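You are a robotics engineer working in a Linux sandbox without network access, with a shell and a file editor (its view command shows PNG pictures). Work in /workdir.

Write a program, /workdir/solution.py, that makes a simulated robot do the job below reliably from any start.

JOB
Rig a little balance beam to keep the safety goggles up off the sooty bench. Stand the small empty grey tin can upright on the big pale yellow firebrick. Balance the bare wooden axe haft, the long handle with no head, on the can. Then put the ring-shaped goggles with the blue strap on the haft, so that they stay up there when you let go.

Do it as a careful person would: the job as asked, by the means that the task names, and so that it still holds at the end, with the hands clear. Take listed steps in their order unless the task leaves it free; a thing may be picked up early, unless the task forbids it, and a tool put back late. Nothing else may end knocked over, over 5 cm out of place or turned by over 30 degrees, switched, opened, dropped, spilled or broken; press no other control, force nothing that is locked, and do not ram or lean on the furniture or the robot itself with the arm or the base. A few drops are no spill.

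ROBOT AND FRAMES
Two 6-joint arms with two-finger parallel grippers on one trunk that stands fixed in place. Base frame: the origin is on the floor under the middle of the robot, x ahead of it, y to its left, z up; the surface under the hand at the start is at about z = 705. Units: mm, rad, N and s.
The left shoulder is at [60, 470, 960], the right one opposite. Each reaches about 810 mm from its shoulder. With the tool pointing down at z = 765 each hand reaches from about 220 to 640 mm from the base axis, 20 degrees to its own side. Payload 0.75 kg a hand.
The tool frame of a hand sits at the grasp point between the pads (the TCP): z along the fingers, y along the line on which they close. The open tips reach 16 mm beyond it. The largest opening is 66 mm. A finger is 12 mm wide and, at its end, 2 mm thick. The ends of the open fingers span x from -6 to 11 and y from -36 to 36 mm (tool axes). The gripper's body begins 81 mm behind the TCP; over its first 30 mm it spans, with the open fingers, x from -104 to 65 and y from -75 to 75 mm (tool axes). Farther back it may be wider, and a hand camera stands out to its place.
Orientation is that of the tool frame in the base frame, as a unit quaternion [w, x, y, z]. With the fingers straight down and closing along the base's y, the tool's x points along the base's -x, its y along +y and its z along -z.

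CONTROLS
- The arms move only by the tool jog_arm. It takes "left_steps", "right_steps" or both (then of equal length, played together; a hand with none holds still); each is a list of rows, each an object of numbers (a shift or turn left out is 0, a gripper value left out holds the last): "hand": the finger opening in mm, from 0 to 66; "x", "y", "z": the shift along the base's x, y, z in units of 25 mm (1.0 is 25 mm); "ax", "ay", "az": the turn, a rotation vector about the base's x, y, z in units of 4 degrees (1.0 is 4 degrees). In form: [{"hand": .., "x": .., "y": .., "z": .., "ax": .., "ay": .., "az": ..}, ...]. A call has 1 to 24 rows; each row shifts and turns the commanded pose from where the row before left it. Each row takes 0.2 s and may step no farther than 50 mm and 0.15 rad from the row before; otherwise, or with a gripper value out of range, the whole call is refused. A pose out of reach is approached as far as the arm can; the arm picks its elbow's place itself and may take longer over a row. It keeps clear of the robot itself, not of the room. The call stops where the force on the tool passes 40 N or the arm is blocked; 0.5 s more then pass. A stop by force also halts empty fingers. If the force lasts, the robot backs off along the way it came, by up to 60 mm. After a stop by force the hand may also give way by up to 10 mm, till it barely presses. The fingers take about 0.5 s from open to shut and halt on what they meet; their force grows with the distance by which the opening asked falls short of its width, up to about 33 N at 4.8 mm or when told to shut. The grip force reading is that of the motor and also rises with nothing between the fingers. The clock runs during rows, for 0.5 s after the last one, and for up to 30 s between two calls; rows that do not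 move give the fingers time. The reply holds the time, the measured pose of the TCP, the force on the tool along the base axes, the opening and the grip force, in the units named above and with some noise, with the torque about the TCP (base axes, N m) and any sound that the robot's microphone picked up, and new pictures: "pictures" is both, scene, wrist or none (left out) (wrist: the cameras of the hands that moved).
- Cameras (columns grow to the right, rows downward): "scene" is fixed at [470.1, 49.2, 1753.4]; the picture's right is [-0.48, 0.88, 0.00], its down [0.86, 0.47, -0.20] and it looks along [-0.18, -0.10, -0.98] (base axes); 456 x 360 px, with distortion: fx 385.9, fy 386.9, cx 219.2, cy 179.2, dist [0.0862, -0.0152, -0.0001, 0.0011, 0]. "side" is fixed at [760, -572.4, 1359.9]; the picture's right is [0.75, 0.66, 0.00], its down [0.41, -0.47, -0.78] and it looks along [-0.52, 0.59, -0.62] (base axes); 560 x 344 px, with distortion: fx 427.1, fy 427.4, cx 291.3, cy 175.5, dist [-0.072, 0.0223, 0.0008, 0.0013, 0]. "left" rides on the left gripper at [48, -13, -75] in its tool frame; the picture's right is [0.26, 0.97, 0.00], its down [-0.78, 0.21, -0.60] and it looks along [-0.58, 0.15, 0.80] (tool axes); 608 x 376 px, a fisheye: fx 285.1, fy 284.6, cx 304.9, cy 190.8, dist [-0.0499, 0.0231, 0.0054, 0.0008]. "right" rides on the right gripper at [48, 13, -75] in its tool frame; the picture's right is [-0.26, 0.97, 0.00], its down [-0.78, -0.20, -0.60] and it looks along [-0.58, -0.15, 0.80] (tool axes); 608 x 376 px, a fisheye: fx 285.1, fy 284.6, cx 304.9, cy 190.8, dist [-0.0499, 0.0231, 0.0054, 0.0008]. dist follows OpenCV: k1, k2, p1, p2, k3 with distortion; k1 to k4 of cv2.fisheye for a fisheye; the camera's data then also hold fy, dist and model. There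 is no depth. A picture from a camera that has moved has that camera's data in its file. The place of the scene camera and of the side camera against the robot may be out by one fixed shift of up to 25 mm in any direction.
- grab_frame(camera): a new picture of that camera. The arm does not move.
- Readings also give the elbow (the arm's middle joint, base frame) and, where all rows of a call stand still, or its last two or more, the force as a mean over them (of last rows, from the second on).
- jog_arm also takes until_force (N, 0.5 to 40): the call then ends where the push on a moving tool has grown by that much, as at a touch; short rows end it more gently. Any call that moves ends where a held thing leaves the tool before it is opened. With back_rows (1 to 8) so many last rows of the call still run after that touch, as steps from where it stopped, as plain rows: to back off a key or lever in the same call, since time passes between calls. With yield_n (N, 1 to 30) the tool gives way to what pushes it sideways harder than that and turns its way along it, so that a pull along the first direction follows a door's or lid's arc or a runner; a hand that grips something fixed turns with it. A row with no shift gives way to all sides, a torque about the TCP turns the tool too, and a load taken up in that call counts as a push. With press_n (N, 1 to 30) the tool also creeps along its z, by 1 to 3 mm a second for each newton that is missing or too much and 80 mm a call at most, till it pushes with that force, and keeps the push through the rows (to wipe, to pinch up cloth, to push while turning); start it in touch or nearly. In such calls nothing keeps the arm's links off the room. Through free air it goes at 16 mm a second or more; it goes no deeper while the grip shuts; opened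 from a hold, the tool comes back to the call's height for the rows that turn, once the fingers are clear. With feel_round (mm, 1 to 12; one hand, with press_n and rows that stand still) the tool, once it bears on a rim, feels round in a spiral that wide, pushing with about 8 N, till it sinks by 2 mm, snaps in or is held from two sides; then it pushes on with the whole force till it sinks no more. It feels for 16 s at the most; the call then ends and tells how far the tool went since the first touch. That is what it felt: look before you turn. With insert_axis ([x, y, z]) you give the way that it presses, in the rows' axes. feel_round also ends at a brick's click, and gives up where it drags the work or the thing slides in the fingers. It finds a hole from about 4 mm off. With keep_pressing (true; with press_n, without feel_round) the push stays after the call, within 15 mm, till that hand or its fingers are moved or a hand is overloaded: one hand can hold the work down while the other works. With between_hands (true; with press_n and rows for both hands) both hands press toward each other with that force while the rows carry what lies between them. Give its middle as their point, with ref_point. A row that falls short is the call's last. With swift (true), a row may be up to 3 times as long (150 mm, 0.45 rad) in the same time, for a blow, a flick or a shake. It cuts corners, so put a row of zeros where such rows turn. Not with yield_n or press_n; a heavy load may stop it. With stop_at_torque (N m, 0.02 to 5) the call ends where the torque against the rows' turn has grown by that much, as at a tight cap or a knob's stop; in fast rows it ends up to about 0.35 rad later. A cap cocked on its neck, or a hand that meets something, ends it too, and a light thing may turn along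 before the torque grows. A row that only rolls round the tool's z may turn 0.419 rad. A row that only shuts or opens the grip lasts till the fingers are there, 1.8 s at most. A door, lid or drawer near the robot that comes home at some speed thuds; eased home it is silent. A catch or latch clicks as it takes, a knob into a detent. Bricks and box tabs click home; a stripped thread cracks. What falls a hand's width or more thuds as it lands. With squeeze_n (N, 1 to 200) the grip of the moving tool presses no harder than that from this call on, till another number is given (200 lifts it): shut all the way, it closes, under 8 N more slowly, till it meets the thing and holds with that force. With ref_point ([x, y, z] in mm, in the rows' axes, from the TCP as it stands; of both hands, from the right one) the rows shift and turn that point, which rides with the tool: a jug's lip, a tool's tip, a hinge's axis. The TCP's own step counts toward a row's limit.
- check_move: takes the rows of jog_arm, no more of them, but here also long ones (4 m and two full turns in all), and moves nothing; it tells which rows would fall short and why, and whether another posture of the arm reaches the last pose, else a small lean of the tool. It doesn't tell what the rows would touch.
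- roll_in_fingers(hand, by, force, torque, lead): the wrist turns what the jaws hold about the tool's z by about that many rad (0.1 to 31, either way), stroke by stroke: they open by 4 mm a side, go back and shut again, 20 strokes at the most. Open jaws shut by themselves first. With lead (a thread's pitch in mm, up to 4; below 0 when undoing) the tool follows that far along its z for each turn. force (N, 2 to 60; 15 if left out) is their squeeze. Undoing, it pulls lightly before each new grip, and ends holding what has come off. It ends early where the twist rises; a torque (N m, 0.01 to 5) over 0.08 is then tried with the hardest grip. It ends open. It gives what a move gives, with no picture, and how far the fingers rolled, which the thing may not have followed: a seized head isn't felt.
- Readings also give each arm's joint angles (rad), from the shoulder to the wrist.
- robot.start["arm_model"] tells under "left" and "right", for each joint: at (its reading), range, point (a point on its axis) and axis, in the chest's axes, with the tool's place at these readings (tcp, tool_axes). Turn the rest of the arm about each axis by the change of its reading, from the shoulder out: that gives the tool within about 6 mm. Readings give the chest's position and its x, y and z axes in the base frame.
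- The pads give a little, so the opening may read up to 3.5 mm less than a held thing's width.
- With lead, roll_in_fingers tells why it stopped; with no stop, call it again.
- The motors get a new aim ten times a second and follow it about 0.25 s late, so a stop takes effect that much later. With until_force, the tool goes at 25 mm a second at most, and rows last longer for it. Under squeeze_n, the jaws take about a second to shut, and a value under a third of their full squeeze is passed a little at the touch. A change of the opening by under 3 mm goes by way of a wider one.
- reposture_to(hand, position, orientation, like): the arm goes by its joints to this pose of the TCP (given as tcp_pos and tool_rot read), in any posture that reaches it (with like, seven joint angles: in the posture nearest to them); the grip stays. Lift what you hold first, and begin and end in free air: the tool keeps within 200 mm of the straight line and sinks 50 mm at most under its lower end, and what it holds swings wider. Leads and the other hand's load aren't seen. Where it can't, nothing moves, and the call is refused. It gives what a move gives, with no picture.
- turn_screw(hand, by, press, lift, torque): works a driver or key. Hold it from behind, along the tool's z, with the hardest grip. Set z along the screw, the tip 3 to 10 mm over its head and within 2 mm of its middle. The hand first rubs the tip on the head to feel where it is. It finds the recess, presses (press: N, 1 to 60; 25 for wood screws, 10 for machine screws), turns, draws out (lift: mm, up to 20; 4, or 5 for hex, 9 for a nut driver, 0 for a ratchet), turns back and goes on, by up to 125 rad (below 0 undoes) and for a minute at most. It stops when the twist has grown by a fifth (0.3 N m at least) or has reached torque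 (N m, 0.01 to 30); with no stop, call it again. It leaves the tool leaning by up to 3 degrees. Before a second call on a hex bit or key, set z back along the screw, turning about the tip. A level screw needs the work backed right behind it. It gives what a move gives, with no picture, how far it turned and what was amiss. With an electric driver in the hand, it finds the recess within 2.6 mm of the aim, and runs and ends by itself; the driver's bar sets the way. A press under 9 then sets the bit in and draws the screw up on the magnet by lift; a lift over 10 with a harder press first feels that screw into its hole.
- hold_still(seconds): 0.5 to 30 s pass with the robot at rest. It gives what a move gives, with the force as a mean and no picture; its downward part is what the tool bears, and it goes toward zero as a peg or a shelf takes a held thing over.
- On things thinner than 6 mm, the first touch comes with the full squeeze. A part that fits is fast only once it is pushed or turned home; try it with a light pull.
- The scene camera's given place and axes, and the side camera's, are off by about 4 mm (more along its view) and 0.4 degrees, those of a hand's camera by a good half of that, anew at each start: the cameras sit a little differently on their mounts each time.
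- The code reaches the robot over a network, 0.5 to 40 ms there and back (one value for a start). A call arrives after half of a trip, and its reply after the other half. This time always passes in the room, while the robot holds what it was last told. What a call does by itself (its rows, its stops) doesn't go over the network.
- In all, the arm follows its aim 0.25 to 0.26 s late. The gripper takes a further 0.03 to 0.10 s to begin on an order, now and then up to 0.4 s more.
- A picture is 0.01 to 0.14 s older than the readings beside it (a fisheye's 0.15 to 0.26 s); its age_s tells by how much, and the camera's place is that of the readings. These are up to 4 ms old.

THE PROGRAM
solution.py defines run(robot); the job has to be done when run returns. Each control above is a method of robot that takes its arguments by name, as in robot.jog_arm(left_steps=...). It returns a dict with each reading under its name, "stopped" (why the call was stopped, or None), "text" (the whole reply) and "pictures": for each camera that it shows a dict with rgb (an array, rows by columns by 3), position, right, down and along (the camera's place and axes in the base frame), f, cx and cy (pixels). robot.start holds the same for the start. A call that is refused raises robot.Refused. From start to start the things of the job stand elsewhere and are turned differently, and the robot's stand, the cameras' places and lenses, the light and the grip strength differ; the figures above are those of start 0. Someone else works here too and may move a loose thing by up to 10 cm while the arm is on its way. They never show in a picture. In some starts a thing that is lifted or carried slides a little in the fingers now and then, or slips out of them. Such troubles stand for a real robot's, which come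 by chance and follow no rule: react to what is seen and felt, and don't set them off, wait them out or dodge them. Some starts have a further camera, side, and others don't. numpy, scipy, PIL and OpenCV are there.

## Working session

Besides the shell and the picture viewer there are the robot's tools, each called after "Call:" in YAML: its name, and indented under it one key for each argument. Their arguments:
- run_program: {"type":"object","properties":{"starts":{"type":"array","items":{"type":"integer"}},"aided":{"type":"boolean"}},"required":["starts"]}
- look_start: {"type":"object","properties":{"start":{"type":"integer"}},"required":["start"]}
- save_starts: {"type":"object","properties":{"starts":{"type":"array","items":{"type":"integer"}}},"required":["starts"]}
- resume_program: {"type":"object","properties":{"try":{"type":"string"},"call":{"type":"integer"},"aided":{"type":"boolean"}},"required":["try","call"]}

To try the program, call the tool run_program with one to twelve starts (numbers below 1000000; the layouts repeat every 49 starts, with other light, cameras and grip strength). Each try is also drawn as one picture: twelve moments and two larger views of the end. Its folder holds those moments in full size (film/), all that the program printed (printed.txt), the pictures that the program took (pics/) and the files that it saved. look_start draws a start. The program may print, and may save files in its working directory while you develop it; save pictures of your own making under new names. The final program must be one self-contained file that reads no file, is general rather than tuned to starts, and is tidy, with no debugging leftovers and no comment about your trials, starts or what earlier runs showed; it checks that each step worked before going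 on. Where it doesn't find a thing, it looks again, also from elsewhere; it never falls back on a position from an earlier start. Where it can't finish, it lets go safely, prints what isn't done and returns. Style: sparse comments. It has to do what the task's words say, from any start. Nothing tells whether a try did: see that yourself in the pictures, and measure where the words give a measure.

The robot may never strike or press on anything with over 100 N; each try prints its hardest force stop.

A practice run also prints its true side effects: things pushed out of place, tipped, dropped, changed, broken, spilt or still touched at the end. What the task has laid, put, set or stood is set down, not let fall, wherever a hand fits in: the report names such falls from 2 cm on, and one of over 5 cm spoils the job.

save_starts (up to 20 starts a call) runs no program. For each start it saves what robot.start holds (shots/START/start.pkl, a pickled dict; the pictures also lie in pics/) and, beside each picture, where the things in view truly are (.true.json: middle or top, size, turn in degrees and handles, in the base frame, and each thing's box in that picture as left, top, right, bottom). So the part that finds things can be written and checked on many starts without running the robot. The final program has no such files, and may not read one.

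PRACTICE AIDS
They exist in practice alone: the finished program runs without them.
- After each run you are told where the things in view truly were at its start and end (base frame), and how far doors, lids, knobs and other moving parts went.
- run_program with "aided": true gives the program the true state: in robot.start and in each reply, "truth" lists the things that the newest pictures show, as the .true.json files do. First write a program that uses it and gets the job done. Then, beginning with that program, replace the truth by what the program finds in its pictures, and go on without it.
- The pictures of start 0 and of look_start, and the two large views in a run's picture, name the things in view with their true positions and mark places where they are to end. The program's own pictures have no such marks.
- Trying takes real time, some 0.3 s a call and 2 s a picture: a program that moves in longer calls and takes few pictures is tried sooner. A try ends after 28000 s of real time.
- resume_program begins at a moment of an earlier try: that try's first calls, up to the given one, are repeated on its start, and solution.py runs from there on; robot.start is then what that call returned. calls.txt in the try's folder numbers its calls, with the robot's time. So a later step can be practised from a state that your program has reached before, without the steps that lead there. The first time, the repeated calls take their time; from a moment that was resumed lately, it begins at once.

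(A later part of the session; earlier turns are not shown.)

```bash
cd /workdir; cat src/g_job.py
```

```text
# ---------------------------------------------------------------- the job

def resting(name, tilt):
    R = rot([tilt * DEG, 0, 0])
    return Pose((BENCH - np.min(SOLIDS[name].points @ R[2])) * UP, R)


TILTS = {'brick': (0,), 'can': (0, 90), 'haft': (0,), 'goggles': (0, 206, 90)}


class Job(Rig):

    def __init__(self, robot):
        super().__init__(robot)
        self.handled, self.placed = set(), {'brick'}
        self.origin = self.way_back = self.opening = self.under = None
        self.failed = []

    def look(self, *cameras):
        """Update from these cameras. Gives the things seen and the things missing from their place."""
        world, seen, missing = self.world, set(), set()
        for name in world.base:
            world.loosen(name, spread(0.8, 0.8) if world.holder[name] else spread([0.3, 0.3, 0.05], [0.02, 0.02, 0.15]))
        for camera in cameras:
            here, gone = world.observe(self.picture(camera))
            seen.update(here)
            missing.update(gone)
        return seen, missing - seen

    def search(self, name):
        """A thing that has been handled may have fallen: it may lie on its side or on something else."""
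        pictures = [self.picture(camera) for camera in (*self.fixed_cameras, *SIDES)]
        if name not in self.handled:
            return self.world.search(pictures, name, [level(BENCH * UP)], spread([25, 25, 0.5], [0.4, 0.4, 10]))
        rests = [resting(name, tilt).shifted(lift * UP) for tilt in TILTS[name] for lift in (0, 55)]
        return self.world.search(pictures, name, rests, spread(22, 10))

    def find(self, name):
        """Search with the arms parked, then with the hand cameras from over the bench."""
        if self.search(name):
            return
        for side, sign in SIDES.items():
            for y in (480, 260, 60):
                self.travel(side, hand_pose([330, sign * y, 1030], 0, -10 * DEG))
                if self.search(name):
                    return self.park(side)
            self.park(side)
        raise NotFound(f'{name} not found')

    def find_mouth(self, pictures):
        """A can on its side has the same outline either way round, but only its closed end is evenly lit."""
        world, views = self.world, []
        ends = world.pose('can'), world.pose('can') @ Pose(CAN_HEIGHT * UP, rot([np.pi, 0, 0]))
        for picture, (i, end) in itertools.product(pictures, enumerate(ends)):
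            disc = end(stack(circle(12), [(radius, CAN_HEIGHT) for radius in (10, 20, 30)]))
            camera = world.camera(picture)[0]
            uv, eye = picture.project(camera.inv()(disc)), camera.p - end(CAN_HEIGHT * UP)
            far = np.linalg.norm(eye)
            if not pick(picture.blind, uv).any() and pick(world.fronts(picture, ['can'])['can'], uv).min() > far:
                uneven = sample(picture.tones, uv)[..., 0].std() > 0.05
                views.append((picture.focal[0] * (eye @ end.R[:, 2]) / far ** 2, i if uneven else 1 - i))
        if max(views, default=(0, 0))[1]:
            world.put('can', ends[1], spread(4, 3))

    def survey(self):
        for side in SIDES:
            self.park(side)
        cameras = [*self.fixed_cameras, *SIDES]
        for name in self.look(*cameras)[1] if self.world.base else ():
            self.world.lose(name)
        unknown = [name for name in THINGS if name not in self.world.base]
        for name in unknown:
            self.find(name)
        if unknown:
            self.look(*cameras)
        if self.world.pose('can').tilt() > 45 * DEG:
            self.find_mouth([self.picture(camera) for camera in cameras])

    def in_place(self, name):
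        """Whether a thing, and all under it, has been set down where it belongs and still rests there."""
        if name not in self.world.base or name not in self.placed:
            return False
        if name == 'brick' or not self.in_place(SUPPORT[name]):
            return name == 'brick'
        pose = self.world.pose(name)
        x, y, z = np.abs(self.world.pose(SUPPORT[name]).inv()(pose.p) - HEIGHTS[SUPPORT[name]] * UP)
        if name == 'can':
            return x < 80 and y < 22 and z < 10 and pose.tilt() < 10 * DEG
        if name == 'haft':
            return np.hypot(x, y) < 22 and z < 10
        return x < 70 and y < 25 and z < 30 and pose.tilt() < 30 * DEG

    def pick_up(self, name, pick):
        world, side, grip = self.world, pick.side, pick.grip
        planned = self.obstacles()

        def aim(back):
            return spun(world.pose(name), pick.spin) @ stand_off(grip.pose, back)

        self.fingers(side, grip.opening)
        self.travel(side, aim(100))
        for back, cameras in (45, self.fixed_cameras), (0, ()), (0, ()):
            if name not in self.look(side, *cameras)[0]:
                world.lose(name)
                raise Trouble(f'{name} not at the expected place')
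            for other in world.base:
                if np.linalg.norm(world.pose(other).p - planned[other].p) > 25:
                    raise Trouble(f'{other} moved')
            self.move(side, aim(back), 10, within=1.5)
        self.origin, self.opening = world.pose(name), grip.opening
        self.grasp(name, side, grip.width, 25)
        if name not in self.look(side, *self.fixed_cameras)[0]:
            raise Trouble(f'{name} not seen in the hand')

    def grasp(self, name, side, width, lift):
        world = self.world
        self.handled.add(name)
        self.placed.discard(name)
        self.fingers(side, 0)
        self.grip_width = self.arms[side].width
        if not 0.4 * width < self.grip_width < width + 10:
            self.fingers(side, self.opening)
            world.lose(name)
            raise Trouble(f'{name} missed by the fingers')
        world.put(name, world.pose(name), spread(2, 3), side)
        self.way_back = self.origin @ self.held(side)
        self.look(side)
        self.move(side, world.hand(side).shifted(lift * UP), 8)
        world.loosen(name, spread(2, 3))

    def check_load(self, name, *cameras):
        """Look at the held thing and at what it is to go on."""
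        (seen, missing), under = self.look(*cameras), self.under
        if name not in seen:
            raise Trouble(f'{name} not seen in the hand')
        if under in missing and len(cameras) > 1:
            self.world.lose(under)
            self.search(under)
        if under and not self.in_place(under):
            raise Trouble(f'{under} out of place')

    def watch(self, busy):
        """Bring the idle hand's camera to look along the haft. Gives the hands that then look on."""
        side, = set(SIDES) - {busy}
        arm, haft, hand = self.arms[side], self.world.pose('haft'), self.world.hand(busy)
        inward = haft.yaw() + np.pi * (arm.sign * haft.R[1, 0] > 0)
        taken = cKDTree(np.vstack([self.arms[busy].points(stand_off(hand.shifted(-35 * UP), back), 66) for back in (0, 50, 100)]))
        for back, turn, lean in itertools.product((180, 215), (0, 0.3, -0.3, 0.6, -0.6), (45 * DEG, 55 * DEG, 35 * DEG)):
            pose = hand_pose(haft.p - back * flat(inward + turn) + 88 * UP, inward + turn, lean)
            if arm.room(pose) > 30 and taken.query(arm.points(pose, 66))[0].min() > 30:
                if self.route(side, self.world.hand(side), pose)[0] > -8:
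                    self.fingers(side, 66)
                    self.travel(side, pose)
                    return [side, busy]
        return [busy, *self.fixed_cameras]

    def held(self, side):
        """The hand's pose in the frame of what it holds."""
        return self.world.pose(self.load(side)).inv() @ self.world.hand(side)

    def carry(self, name, side, choice):
        """Bring the load over its place. Gives a function for that place as it is then known."""
        def goal():
            return spun(goal_on(name, self.obstacles(), choice), spin)

        for _ in range(3):
            spin = Planner(self.arms).put(name, side, self.held(side), goal_on(name, self.obstacles(), choice))[1]
            above = goal().shifted(35 * UP) @ self.held(side)
            if self.arms[side].room(above) < 10:
                raise Trouble(f'place for the {name} out of reach')
            self.travel(side, above)
            self.world.loosen(name, spread(2, 2))
            self.check_load(name, side, *self.fixed_cameras)
            if np.linalg.norm((goal().shifted(35 * UP) @ self.held(side)).p - above.p) < 25:
                break
        return goal

    def lower(self, name, side, goal, cameras):
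        """Bring the load down to its place. Gives the load's pose in the frame of that place."""
        for height in 13, 7, 0:
            self.move(side, goal().shifted(height * UP) @ self.held(side), SLOW if height else 3, within=height and 1.5)
            if not height and self.under == 'haft':
                self.world.loosen('haft', spread([1, 1, 0], [0, 0, 1]))
            self.check_load(name, *cameras)
        return goal().inv() @ self.world.pose(name)

    def set_down(self, name, side, goal):
        for _ in range(5):
            if np.linalg.norm(self.lower(name, side, goal, [side]).p) < 8:
                break
        self.world.put(name, goal(), spread([4, 4, 0.3], 3 if name == 'goggles' else [0.15, 0.15, 3]))
        self.let_go(side)
        self.look(side)

    def seat_goggles(self, side, goal):
        """Set the goggles on the haft; if they roll to one side, take them up again and aim to the other."""
        world, cameras, trim = self.world, self.watch(side), np.zeros(3)
        self.check_load('goggles', *cameras, *self.fixed_cameras)
        for tries_left in range(5, -1, -1):
            miss = self.lower('goggles', side, lambda: goal() @ Pose(trim), cameras)(NOTCH) - NOTCH
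            if tries_left > 2 and abs(miss[0]) > 1.6:
                continue
            grip = self.held(side)
            roll = self.ease_grip(side, cameras)
            if abs(roll) < 6 * DEG or not tries_left:
                break
            trim[0] += 1.3 * np.sign(roll)
            hand = world.pose('goggles') @ grip
            if self.arms[side].room(hand) < 25 or hand.R[2, 2] > -0.55:
                hand = Pose(hand.p, world.hand(side).R)
            self.move(side, hand, 4, within=2.5)
            self.grasp('goggles', side, self.grip_width, 14)
            self.check_load('goggles', *cameras)
        self.let_go(side)
        self.look(*cameras)

    def ease_grip(self, side, cameras):
        """Let the goggles sink onto the haft within the open fingers. Gives how far they roll."""
        world = self.world
        world.put('goggles', world.pose('goggles'), spread(2, 5))
        self.jog(side, [{'hand': 0}] + [{}] * 5, squeeze_n=3)
        self.jog(side, [{'hand': min(self.arms[side].width + 3.2, 56)}] + [{}] * 3)
        self.jog(side, [{'hand': 56}, {}, {}], squeeze_n=200)
        for _ in range(2):
            world.loosen('goggles', spread(1, 3))
            seen = self.look(*cameras)[0]
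        if 'goggles' not in seen or world.pose('goggles').tilt() > 30 * DEG:
            world.lose('goggles')
            raise Trouble('goggles off the haft')
        return world.pose('goggles').R[2, 0]

    def let_go(self, side):
        self.fingers(side, self.opening, 5)
        self.move(side, stand_off(self.world.hand(side), 40), 8)
        self.move(side, self.world.hand(side).shifted(40 * UP), 15)

    def recover(self):
        """Put back what is held and draw the hands out of the work."""
        for side in SIDES:
            name, hand = self.load(side), self.world.hand(side)
            if name:
                self.travel(side, self.way_back.shifted(25 * UP))
                self.move(side, self.way_back, within=2)
                self.world.put(name, self.world.pose(name), spread(3, 3))
                self.let_go(side)
            elif hand.p[2] < 860:
                self.move(side, stand_off(hand, 40), 10)
                self.move(side, self.world.hand(side).shifted((860 - hand.p[2]) * UP), 20)

    def abandon(self, side):
        """Lower what the hand still holds onto whatever lies below, and let go."""
        name = self.load(side)
        if name:
            with contextlib.suppress(Trouble, self.robot.Refused):
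                points, obstacles = self.world.pose(name)(SOLIDS[name].points), self.obstacles()
                drop = next((d for d in range(0, 400, 3) if clearance(points - d * UP, obstacles) < 2), 0)
                self.move(side, self.world.hand(side).shifted(-drop * UP), 10)
                self.world.lose(name)
                self.let_go(side)

    def do_step(self, name):
        _, thing, choice, pick = Planner(self.arms, self.failed).best(name, self.obstacles())
        if not pick:
            raise Trouble(f'no way to take the {name}')
        self.failed.append((pick.side, spun(self.world.pose(thing), pick.spin) @ pick.grip.pose))
        self.under = None if isinstance(choice, Pose) else SUPPORT[thing]
        self.pick_up(thing, pick)
        goal = self.carry(thing, pick.side, choice)
        if self.under == 'haft':
            self.seat_goggles(pick.side, goal)
        else:
            self.set_down(thing, pick.side, goal)
        if self.under:
            self.placed.add(thing)
        self.failed.clear()

    def start_afresh(self):
        """Drop the calibration and find the loose things anew, in case a wrong match has misled the estimates."""
        built = {name: self.world.pose(name) for name in THINGS if self.in_place(name)}
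        self.world = World(self.arms)
        for name, pose in built.items():
            self.world.put(name, pose, spread([12, 12, 1], [0.5, 0.5, 3]))

    def left_to_do(self):
        return [name for name in SUPPORT if not self.in_place(name)]


def run(robot):
    job, troubles = Job(robot), 0
    for _ in range(30):
        try:
            job.recover()
            if troubles % 3 == 2:
                job.start_afresh()
            job.survey()
            if not job.left_to_do() or troubles > 7:
                break
            job.do_step(job.left_to_do()[0])
            troubles = 0
        except (Trouble, robot.Refused) as trouble:
            print('Trouble:', trouble)
            troubles += 5 if isinstance(trouble, NotFound) else 1
            if troubles > 9:
                break
    for side in SIDES:
        job.abandon(side)
    for name in job.left_to_do():
        print(f'Not done: {name} on the {SUPPORT[name]}.')
```

```bash
cd /workdir; cat src/a_geom.py src/b_pic.py src/c_arm.py
```

```text
"""Stand the can on the firebrick, balance the axe haft on it and set the goggles on the haft.

The things are found by fitting their outlines to the pictures. The same fit calibrates the
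arms and cameras as the job goes on. Units: mm and rad, base frame.
"""
import collections
import contextlib
import functools
import itertools
import math

import cv2
import numpy as np
from scipy.interpolate import CubicSpline
from scipy.spatial import cKDTree
from scipy.spatial.transform import Rotation

BENCH = 705.0
TOOL_ROW = 630.0
BRICK = np.array([230.0, 114.0, 64.0])
CAN_RADIUS, CAN_HEIGHT = 45.0, 120.0
HAFT_HALF, HAFT_HEIGHT = 230.0, 22.0
YELLOW, GREY, WHITE, BLUE = range(4)
SIDES = {'left': 1, 'right': -1}
UP = np.array([0.0, 0.0, 1.0])
DEG = np.pi / 180


class Trouble(Exception):
    """A step did not work out."""


class NotFound(Trouble):
    """A thing is nowhere to be seen."""


# ---------------------------------------------------------------- geometry

def rot(v):
    return cv2.Rodrigues(np.asarray(v, float))[0]


def rotvec(R):
    return Rotation.from_matrix(R).as_rotvec()


def wrap(a):
    return (a + np.pi) % (2 * np.pi) - np.pi


def flat(angle):
    return np.array([np.cos(angle), np.sin(angle), 0.0])


def bearing(v):
    return np.arctan2(v[1], v[0])


def lever(p):
    """Takes a twist about p to the same twist about the origin."""
    M = np.eye(6)
    M[:3, 3:] = np.cross(np.eye(3), p)
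    return M


class Pose:
    def __init__(self, p=(0, 0, 0), R=np.eye(3)):
        self.p, self.R = np.array(p, float), np.array(R, float)

    def __matmul__(self, other):
        return Pose(self(other.p), self.R @ other.R)

    def __call__(self, points):
        return np.asarray(points, float) @ self.R.T + self.p

    def inv(self):
        return Pose(-self.p @ self.R, self.R.T)

    def shifted(self, d):
        return Pose(self.p + d, self.R)

    def nudged(self, twist):
        return Pose(self.p + twist[:3], rot(twist[3:]) @ self.R)

    def twist_to(self, other):
        return np.r_[other.p - self.p, rotvec(other.R @ self.R.T)]

    def tilt(self):
        return np.arccos(np.clip(self.R[2, 2], -1, 1))

    def yaw(self):
        return bearing(self.R[:, 0])


def level(p, yaw=0.0):
    return Pose(p, rot(yaw * UP))


def hand_pose(p, heading, lean):
    """Fingers down and leaning toward the heading; they close level, across it."""
    return Pose(p, rot(heading * UP) @ rot([0, -lean, 0]) @ np.diag([-1.0, 1.0, -1.0]))


def heading_of(hand):
    return bearing(hand.R[:, 1]) - np.pi / 2


def pick(image, uv):
    i = np.rint(uv).astype(int)
    return image[np.clip(i[..., 1], 0, image.shape[0] - 1), np.clip(i[..., 0], 0, image.shape[1] - 1)]


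def sample(image, uv):
    uv = uv.astype(np.float32)
    return cv2.remap(image, uv[..., 0], uv[..., 1], cv2.INTER_LINEAR, borderMode=cv2.BORDER_REPLICATE)


def sigmoid(x):
    return 1 / (1 + np.exp(-np.clip(x, -30, 30)))


# ---------------------------------------------------------------- shapes

class Mesh:
    """Quads from (grid of points, colour, closed) parts."""

    def __init__(self, *parts):
        points, faces, colours = [], [], []
        for grid, colour, closed in parts:
            index = np.arange(grid[..., 0].size).reshape(grid.shape[:2]) + sum(map(len, points))
            if closed:
                index = np.c_[index, index[:, 0]]
            quads = np.dstack([index[:-1, :-1], index[1:, :-1], index[1:, 1:], index[:-1, 1:]]).reshape(-1, 4)
            points.append(grid.reshape(-1, 3))
            faces.append(quads)
            colours += [colour] * len(quads)
        self.points, self.faces, self.colours = np.vstack(points), np.vstack(faces), np.array(colours)
        beside = {}
        for i, face in enumerate(self.faces):
            for ends in zip(face, np.roll(face, 1)):
                beside.setdefault(tuple(sorted(ends)), []).append(i)
        self.edges = np.array(list(beside))
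        self.beside = np.array([(f[0], f[-1]) for f in beside.values()])
        quads = self.points[self.faces]
        self.middles = quads.mean(1)
        self.normals = np.cross(quads[:, 2] - quads[:, 0], quads[:, 3] - quads[:, 1])

    def depth(self, picture, pose):
        """Distance per pixel; the pose is in the camera's frame."""
        image = np.full(picture.blind.shape, np.inf, np.float32)
        uv = np.rint(picture.project(pose(self.points)) * 16).astype(np.int32)
        middles = pose(self.middles)
        far = np.linalg.norm(middles, axis=1)
        for i in np.argsort(-far):
            if middles[i, 2] > 0:
                cv2.fillConvexPoly(image, uv[self.faces[i]], float(far[i]), shift=4)
        return image

    def outline(self, picture, pose):
        """Points on the outline, their outward directions in the picture, and their colours."""
        uv = picture.project(pose(self.points))
        cover = np.zeros(2 * np.array(picture.blind.shape), np.uint8)
        for quad in np.rint((2 * uv + 0.5) * 16).astype(np.int32)[self.faces[pose(self.middles)[:, 2] > 0]]:
            cv2.fillConvexPoly(cover, quad, 1, shift=4)
        front = np.sum(self.normals * (pose.inv().p - self.middles), 1) > 0
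        a, b = self.beside.T
        edge = np.flatnonzero((a == b) | (front[a] != front[b]))
        run = uv[self.edges[edge, 1]] - uv[self.edges[edge, 0]]
        length = np.hypot(*run.T) + 1e-9
        ends = np.cumsum(length)
        at = np.arange(0, ends[-1], np.clip(ends[-1] / 250, 2, 6))
        j = np.searchsorted(ends, at)
        edge, part = edge[j], ((ends[j] - at) / length[j])[:, None]
        X = self.points[self.edges[edge, 0]] * part + self.points[self.edges[edge, 1]] * (1 - part)
        u, n = picture.project(pose(X)), (run[j] / length[j, None])[:, ::-1] * [1, -1]
        ahead, behind = pick(cover, 2 * (u + 1.2 * n) + 0.5), pick(cover, 2 * (u - 1.2 * n) + 0.5)
        inward = np.sum((picture.project(pose(0.99 * X + 0.01 * self.middles[a[edge]])) - u) * n, 1) > 0
        n[np.where(ahead == behind, inward, ahead > behind)] *= -1
        keep = (ahead + behind < 2) & (pose(X)[:, 2] > 0)
        return X[keep], n[keep], self.colours[a[edge]][keep]


def circle(count):
    a = np.linspace(0, 2 * np.pi, count, endpoint=False)
    return np.c_[np.cos(a), np.sin(a)]


def stack(ring, layers):
    return np.array([np.c_[ring * scale, np.full(len(ring), z)] for scale, z in layers])


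def brick_mesh(whole):
    corners = np.array([[1, 1], [-1, 1], [-1, -1], [1, -1], [1, 1]]) * BRICK[:2] / 2
    ring = np.vstack([np.linspace(a, b, 8, endpoint=False) for a, b in zip(corners, corners[1:])])
    top = [(scale, BRICK[2]) for scale in (1, 0.75, 0.5, 0.25, 0.001)]
    return Mesh((stack(ring, [(1, 0), (1, 21), (1, 42)] * whole + top), YELLOW, True))


def can_mesh():
    wall = [(1, z) for z in np.linspace(0, CAN_HEIGHT, 7)]
    return Mesh((stack(CAN_RADIUS * circle(40), [(0.001, 0), *wall, (0.5, CAN_HEIGHT), (0.001, CAN_HEIGHT)]), GREY, True))


def haft_mesh():
    x = np.r_[-HAFT_HALF, np.linspace(-HAFT_HALF, HAFT_HALF, 24), HAFT_HALF]
    width = np.interp(np.abs(x), [40, 120, 190, 215, 230], [15.2, 16, 17.3, 17.2, 15.5])
    height = np.interp(np.abs(x), [40, 190, 215, 230], [10.5, 11.5, 11.3, 9.5])
    width[[0, -1]] = height[[0, -1]] = 0.01
    ring = circle(20)
    return Mesh((np.array([np.c_[np.full(20, a), w * ring[:, 0], 11.3 + h * ring[:, 1]]
                           for a, w, h in zip(x, width, height)]), YELLOW, True))


def goggles_mesh():
    """The frame lies toward -y, its nose notch down; the strap sinks toward +y."""
    half = np.array([(0, 75.2), (24.5, 74.8), (49, 72), (66.5, 64.3), (75, 50), (75, 33.5), (69.5, 16.5),
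                     (56, 5.5), (40.5, 3.4), (27, 11), (14.5, 18.8), (0, 22.3)])
    loop = np.vstack([half, half[-2::-1] * [-1, 1]])
    x, z = CubicSpline(np.arange(len(loop)), loop, bc_type='periodic')(np.arange(0, len(loop) - 1, 0.5)).T
    frame = np.array([np.c_[x, 0.0056 * x * x + y, z] for y in (-80.3, -59.8, -39.3)])
    half = np.array([(76.5, -6.2, 27), (80.8, 18.4, 22), (75.7, 41.4, 14.8), (58.2, 62, 6.2), (32.4, 74.3, 1), (0, 77.8, 0)])
    arc = np.vstack([half, half[-2::-1] * [-1, 1, 1]])
    arc = CubicSpline(np.arange(len(arc)), arc)(np.linspace(0, len(arc) - 1, 31))
    return Mesh((frame, WHITE, True), (np.array([arc, arc + 20.3 * UP]), BLUE, False))


SOLIDS = {'brick': brick_mesh(True), 'can': can_mesh(), 'haft': haft_mesh(), 'goggles': goggles_mesh()}
# The brick's shaded sides look like the bench, so only its top is traced.
TRACED = dict(SOLIDS, brick=brick_mesh(False))
THINGS = list(SOLIDS)


def finger_sections(width):
    """Corners of each finger's cross sections from tip to root, in tool axes."""
    sections = [(16, (-4, 10), 3), (-25, (-10, 16), 23), (-45, (-14, 24), 42), (-81, (-22, 27), 44)]
    return np.array([[[(x, side * (width / 2 + y), z) for x in xs for y in (0, thick)]
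                      for z, xs, thick in sections] for side in (-1, 1)], float)


def finger_points(width, count=6):
    sections = finger_sections(width)
    return np.linspace(sections[:, :-1], sections[:, 1:], count, axis=2)


BODY_POINTS = np.array([*itertools.product((-34, 0, 34), np.linspace(-75, 75, 9), (-81, -111)),
                        *itertools.product(np.linspace(-104, 65, 9), (-30, 0, 30), (-81, -111))])
BALL = np.array([np.divide(v, np.linalg.norm(v)) for v in itertools.product((-1, 0, 1), repeat=3) if any(v)])


@functools.lru_cache(None)
def hand_points(width):
    return np.vstack([finger_points(width).reshape(-1, 3), BODY_POINTS])


# ---------------------------------------------------------------- pictures

class Picture:
    """One picture with its lens, its blind parts and how well each pixel fits each colour."""

    def __init__(self, name, data, arm=None, bench_colour=None):
        self.name, self.rgb = name, np.asarray(data['rgb'], np.float32)
        axes = np.array([data['right'], data['down'], data['along']], float).T
        self.given = Pose(data['position'], Rotation.from_matrix(axes).as_matrix())
        self.focal = np.array([data['f'], data.get('fy', data['f'])], float)
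        self.centre = np.array([data['cx'], data['cy']], float)
        self.fisheye = data.get('model') == 'fisheye'
        self.dist = np.r_[data.get('dist', []), np.zeros(5)]
        self.blind = np.ones(self.rgb.shape[:2], np.uint8)
        self.blind[2:-2, 2:-2] = 0
        if arm:
            self.hide_fingers(arm)
        log = np.log(cv2.GaussianBlur(self.rgb, (0, 0), 0.6) + 12)
        self.bench_colour = self.find_bench_colour(log) if bench_colour is None else bench_colour
        if self.bench_colour is not None:
            log = log - self.bench_colour
        r, g, b = np.moveaxis(log, -1, 0)
        light, cool, green = g, b - r, g - (r + b) / 2
        self.tones = np.dstack([light, 1.6 * cool, 3 * green])
        pale = sigmoid((cool - 0.17) / 0.05)
        self.chance = np.dstack([sigmoid((light + 4 * green - 0.45) / 0.12) * sigmoid((0.33 - cool) / 0.06),
                                 pale * sigmoid((0.7 - cool) / 0.08) * sigmoid((0.5 - light) / 0.1),
                                 pale * sigmoid((0.7 - cool) / 0.08) * sigmoid((light - 0.05) / 0.12),
                                 sigmoid((cool - 0.5) / 0.12)]).astype(np.float32)

    def project(self, P):
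        """Pixels of points given in the camera's frame."""
        k, r = self.dist, np.hypot(P[..., 0], P[..., 1]) + 1e-9
        if self.fisheye:
            t = np.minimum(np.arctan2(r, P[..., 2]), 1.6)
            s = t * t
            xy = P[..., :2] * (t * (1 + s * (k[0] + s * (k[1] + s * (k[2] + s * k[3])))) / r)[..., None]
        else:
            z = np.maximum(P[..., 2], r / 1.5)
            x, y = P[..., 0] / z, P[..., 1] / z
            s = x * x + y * y
            g = 1 + s * (k[0] + s * (k[1] + s * k[4]))
            xy = np.stack([x * g + 2 * k[2] * x * y + k[3] * (s + 2 * x * x),
                           y * g + k[2] * (s + 2 * y * y) + 2 * k[3] * x * y], -1)
        return xy * self.focal + self.centre

    def hide_fingers(self, arm):
        to_camera = self.given.inv() @ arm.read
        fingers = finger_points(arm.width, 9)
        fingers[:, 1:, :, 1::2, 1] *= np.linspace(1, 1.5, 18).reshape(2, 9, 1)
        cover = np.zeros_like(self.blind)
        for piece in fingers.reshape(6, -1, 3):
            cv2.fillConvexPoly(cover, cv2.convexHull(self.project(to_camera(piece)).astype(np.int32)), 1)
        rows, columns = np.indices(cover.shape)
        cover[np.hypot(columns - self.centre[0], rows - self.centre[1]) > 1.07 * self.focal[0]] = 1
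        self.blind |= cv2.dilate(cover, np.ones((9, 9), np.uint8))

    def find_bench_colour(self, log):
        spots = np.array(list(itertools.product(range(320, 620, 10), range(-600, 600, 10), [BENCH])))
        uv = self.project(self.given.inv()(spots))
        colours = pick(log, uv[pick(self.blind, uv) == 0])
        if len(colours) < 300:
            return None
        warmth = colours[:, 0] - colours[:, 2]
        return np.median(colours[warmth >= np.percentile(warmth, 35)], 0)

    def edges(self, uv, normals, colours, reach):
        """Along each normal: how far off the thing's edge lies, and how sure that is."""
        steps = np.arange(-np.ceil(reach.max()) - 3, np.ceil(reach.max()) + 3.1, 0.5)
        line, rows = uv[:, None] + steps[:, None] * normals[:, None], np.arange(len(uv))
        tones, rgb, blind = sample(self.tones, line), sample(self.rgb, line), pick(self.blind, line)
        chance = sample(self.chance, line)[rows, :, colours]
        jump = np.linalg.norm(tones[:, 8:-4] - tones[:, 4:-8], axis=2)
        inside = (chance[:, :-12] + chance[:, 2:-10] + chance[:, 4:-8]) / 3
        inside = np.where(colours[:, None] == BLUE, np.maximum(inside, chance[:, 4:-8]), inside)
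        outside = (chance[:, 12:] + chance[:, 10:-2] + chance[:, 8:-4]) / 3
        score = jump / (jump + 0.25) * (0.1 + inside) * (1.1 - outside) * (1 - (blind[:, :-12] | blind[:, 12:]))
        steps = steps[6:-6]
        score *= np.abs(steps) <= reach[:, None]
        best = np.argmax(score * np.exp(-0.5 * (steps / reach[:, None]) ** 2), 1)
        slope = np.linalg.norm(rgb[:, 8:-4] - rgb[:, 4:-8], axis=2)
        near = np.abs(np.arange(len(steps)) - best[:, None]) <= 2
        j = np.clip(np.argmax(slope * near, 1), 1, len(steps) - 2)
        a, b, c = slope[rows, j - 1], slope[rows, j], slope[rows, j + 1]
        fine = np.clip(0.25 * (c - a) / np.maximum(2 * b - a - c, 1e-3), -0.5, 0.5)
        return steps[j] + fine, np.clip(3 * score[rows, best] - 0.25, 0, 1)

    def candidates(self, camera, name, rest, count=4):
        """Likely poses on the bench of a thing that lies like `rest`."""
        cell, pad = 4.0, 66
        xs, ys = np.arange(220, 680, cell), np.arange(-680, 680, cell)
        gx, gy = np.meshgrid(xs[0] + cell * np.arange(-pad, len(xs) + pad),
                             ys[0] + cell * np.arange(-pad, len(ys) + pad), indexing='ij')
        to_camera, planes = camera.inv(), {}

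        def plane(colour, z, inside):
            key = colour, 16 * round(z / 16), inside
            if key not in planes:
                uv = self.project(to_camera(np.dstack([gx, gy, np.full_like(gx, rest.p[2] + key[1])])))
                chance = sample(np.ascontiguousarray(self.chance[..., colour]), uv)
                if colour == BLUE:
                    chance = cv2.dilate(chance, np.ones((3, 3), np.uint8))
                planes[key] = (chance - 0.5 if inside else -0.7 * chance) * (1 - pick(self.blind, uv))
            return planes[key]

        mesh = TRACED[name]
        some = np.linspace(0, len(mesh.middles) - 1, 47).astype(int)
        middles = mesh.middles @ rest.R.T
        marks = [(middles[i], mesh.colours[i], True) for i in some]
        body = (mesh.points @ rest.R.T)
        hull = cv2.convexHull(np.float32((body[:, None, :2] + 16 * circle(12)).reshape(-1, 2)))[:, 0]
        hull = np.vstack([hull, hull[:1]])
        run = np.r_[0, np.cumsum(np.hypot(*np.diff(hull, axis=0).T))]
        for at in np.linspace(0, run[-1], 47, endpoint=False):
            marks.append((np.array([*(np.interp(at, run, h) for h in hull.T), middles[:, 2].mean()]), mesh.colours[0], False))
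        yaws = np.arange(0, 360 if name == 'goggles' else 180, 3 if name == 'haft' else 10) * DEG
        scores = np.zeros((len(yaws), len(xs), len(ys)), np.float32)
        for score, yaw in zip(scores, yaws):
            turn = rot(yaw * UP)
            for X, colour, inside in marks:
                i, j = np.rint((turn @ X)[:2] / cell).astype(int) + pad
                score += plane(colour, X[2], inside)[i:i + len(xs), j:j + len(ys)]
        best, found = scores.max(0), []
        while len(found) < count and best.max() > 0:
            i, j = np.unravel_index(best.argmax(), best.shape)
            found.append(Pose([xs[i], ys[j], rest.p[2]], rot(yaws[scores[:, i, j].argmax()] * UP) @ rest.R))
            near = found[-1].inv()(np.dstack([gx, gy, np.full_like(gx, rest.p[2])])[pad:-pad, pad:-pad])
            best[np.linalg.norm(near / [5 if name == 'haft' else 1, 1, 1], axis=2) < 45] = 0
        return found


# ---------------------------------------------------------------- arms

class Arm:
    """Kinematics and latest readings of one arm."""
    JOINTS = [0, 1, 3, 4, 5, 6]
    PLAY = np.array([6, 20, 8, 8, 6, 8]) / 1000

    def __init__(self, side, start):
        model = {key: np.array(value) for key, value in start['arm_model'][side].items()}
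        chest = Pose(start['chest position'], np.array(start['chest axes']).T)
        self.side, self.sign = side, SIDES[side]
        self.zero, self.limits = model['at'][self.JOINTS], model['range'][self.JOINTS]
        self.pivots, self.axes = chest(model['point'][self.JOINTS]), model['axis'][self.JOINTS] @ chest.R.T
        self.axes /= np.linalg.norm(self.axes, axis=1, keepdims=True)
        self.tip = Pose(chest(model['tcp']), Rotation.from_matrix(chest.R @ model['tool_axes'].T).as_matrix())
        self.shoulder = self.pivots[1]
        self.upper, self.fore, self.hand = np.linalg.norm(np.diff([*self.pivots[[1, 2, 4]], self.tip.p], axis=0), axis=1)
        self.lead, self.play = np.zeros(6), self.PLAY
        self.take(start)

    def take(self, reply):
        w, x, y, z = reply[self.side + '_tool_rot']
        self.read = Pose(reply[self.side + '_tcp_pos'], Rotation.from_quat([x, y, z, w]).as_matrix())
        self.q = self.solve(self.read, np.array(reply[self.side + '_joint angles'])[self.JOINTS])[0]
        self.width = float(reply[self.side + '_grip_width'])
        self.force = np.array(reply[self.side + '_contact_force'])

    def learn_play(self, meant, moved):
        """Friction lets each joint trail its aim by some play, which shows in small corrections."""
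        way = np.sign(meant) * (np.abs(meant) > 0.002) * (np.abs(self.lead) >= self.play)
        change = np.clip(0.4 * way * (meant - moved), -0.3 * self.play, 0.003)
        self.play = np.clip(self.play + change, self.PLAY / 3, self.PLAY * 2)
        self.lead = np.where(way, way * self.play, np.clip(self.lead + meant - moved, -self.play, self.play))

    def chain(self, q):
        """The tool's pose, the joints' places and the Jacobian at the TCP."""
        link, pivots, axes = Pose(), [], []
        for pivot, axis, angle in zip(self.pivots, self.axes, q - self.zero):
            pivots.append(link(pivot))
            axes.append(link.R @ axis)
            turn = rot(axis * angle)
            link = link @ Pose(pivot - turn @ pivot, turn)
        tool, pivots, axes = link @ self.tip, np.array(pivots), np.array(axes)
        return tool, pivots, np.vstack([np.cross(axes, tool.p - pivots).T, axes.T])

    def solve(self, goal, q):
        """Joint angles for a pose, from a guess, and how far they miss it."""
        scale = np.repeat([1.0, 200.0], 3)
        for _ in range(30):
            tool, _, J = self.chain(q)
            miss, J = tool.twist_to(goal) * scale, J * scale[:, None]
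            if np.linalg.norm(miss) < 0.02:
                break
            step = np.linalg.solve(J.T @ J + 25 * np.eye(6), J.T @ miss)
            q = q + step * min(1, 0.3 / np.abs(step).max())
        return q, np.linalg.norm(miss)

    def posture(self, hand):
        """The span from shoulder to wrist, and the forearm's axes."""
        span = hand.p - self.hand * hand.R[:, 2] - self.shoulder
        far, out = math.hypot(*span), math.atan2(span[1], span[0])
        fold = min(1, (self.fore ** 2 + far ** 2 - self.upper ** 2) / (2 * self.fore * far))
        pitch = math.acos(span[2] / far) + math.acos(max(fold, -1))
        a, b, c, d = math.cos(out), math.sin(out), math.cos(pitch), math.sin(pitch)
        return span, np.array([[a * c, -b, a * d], [b * c, a, b * d], [-d, 0, c]])

    def room(self, hand):
        """The least margin, about in mm, to full stretch and to awkward wrist postures."""
        span, forearm = self.posture(hand)
        far, (x, y, z) = math.hypot(*span), (forearm.T @ hand.R).tolist()
        swivel, bend, roll = math.atan2(y[2], x[2]), math.atan2(math.hypot(x[2], y[2]), z[2]), math.atan2(z[1], -z[0])
        return min(self.upper + self.fore - far, 2 * (far - 230),
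                   400 * min(bend - 0.17, 2.1 - bend, 2.1 - abs(swivel), 2.9 - abs(roll)))

    def points(self, hand, width):
        """Points on the hand, wrist and forearm."""
        span, forearm = self.posture(hand)
        links = np.vstack([hand(np.outer([-135, -165], UP)), self.shoulder + span - np.outer(range(0, 250, 40), forearm[:, 2])])
        return np.vstack([hand(hand_points(round(width))), (links[:, None] + 40 * BALL).reshape(-1, 3)])
```

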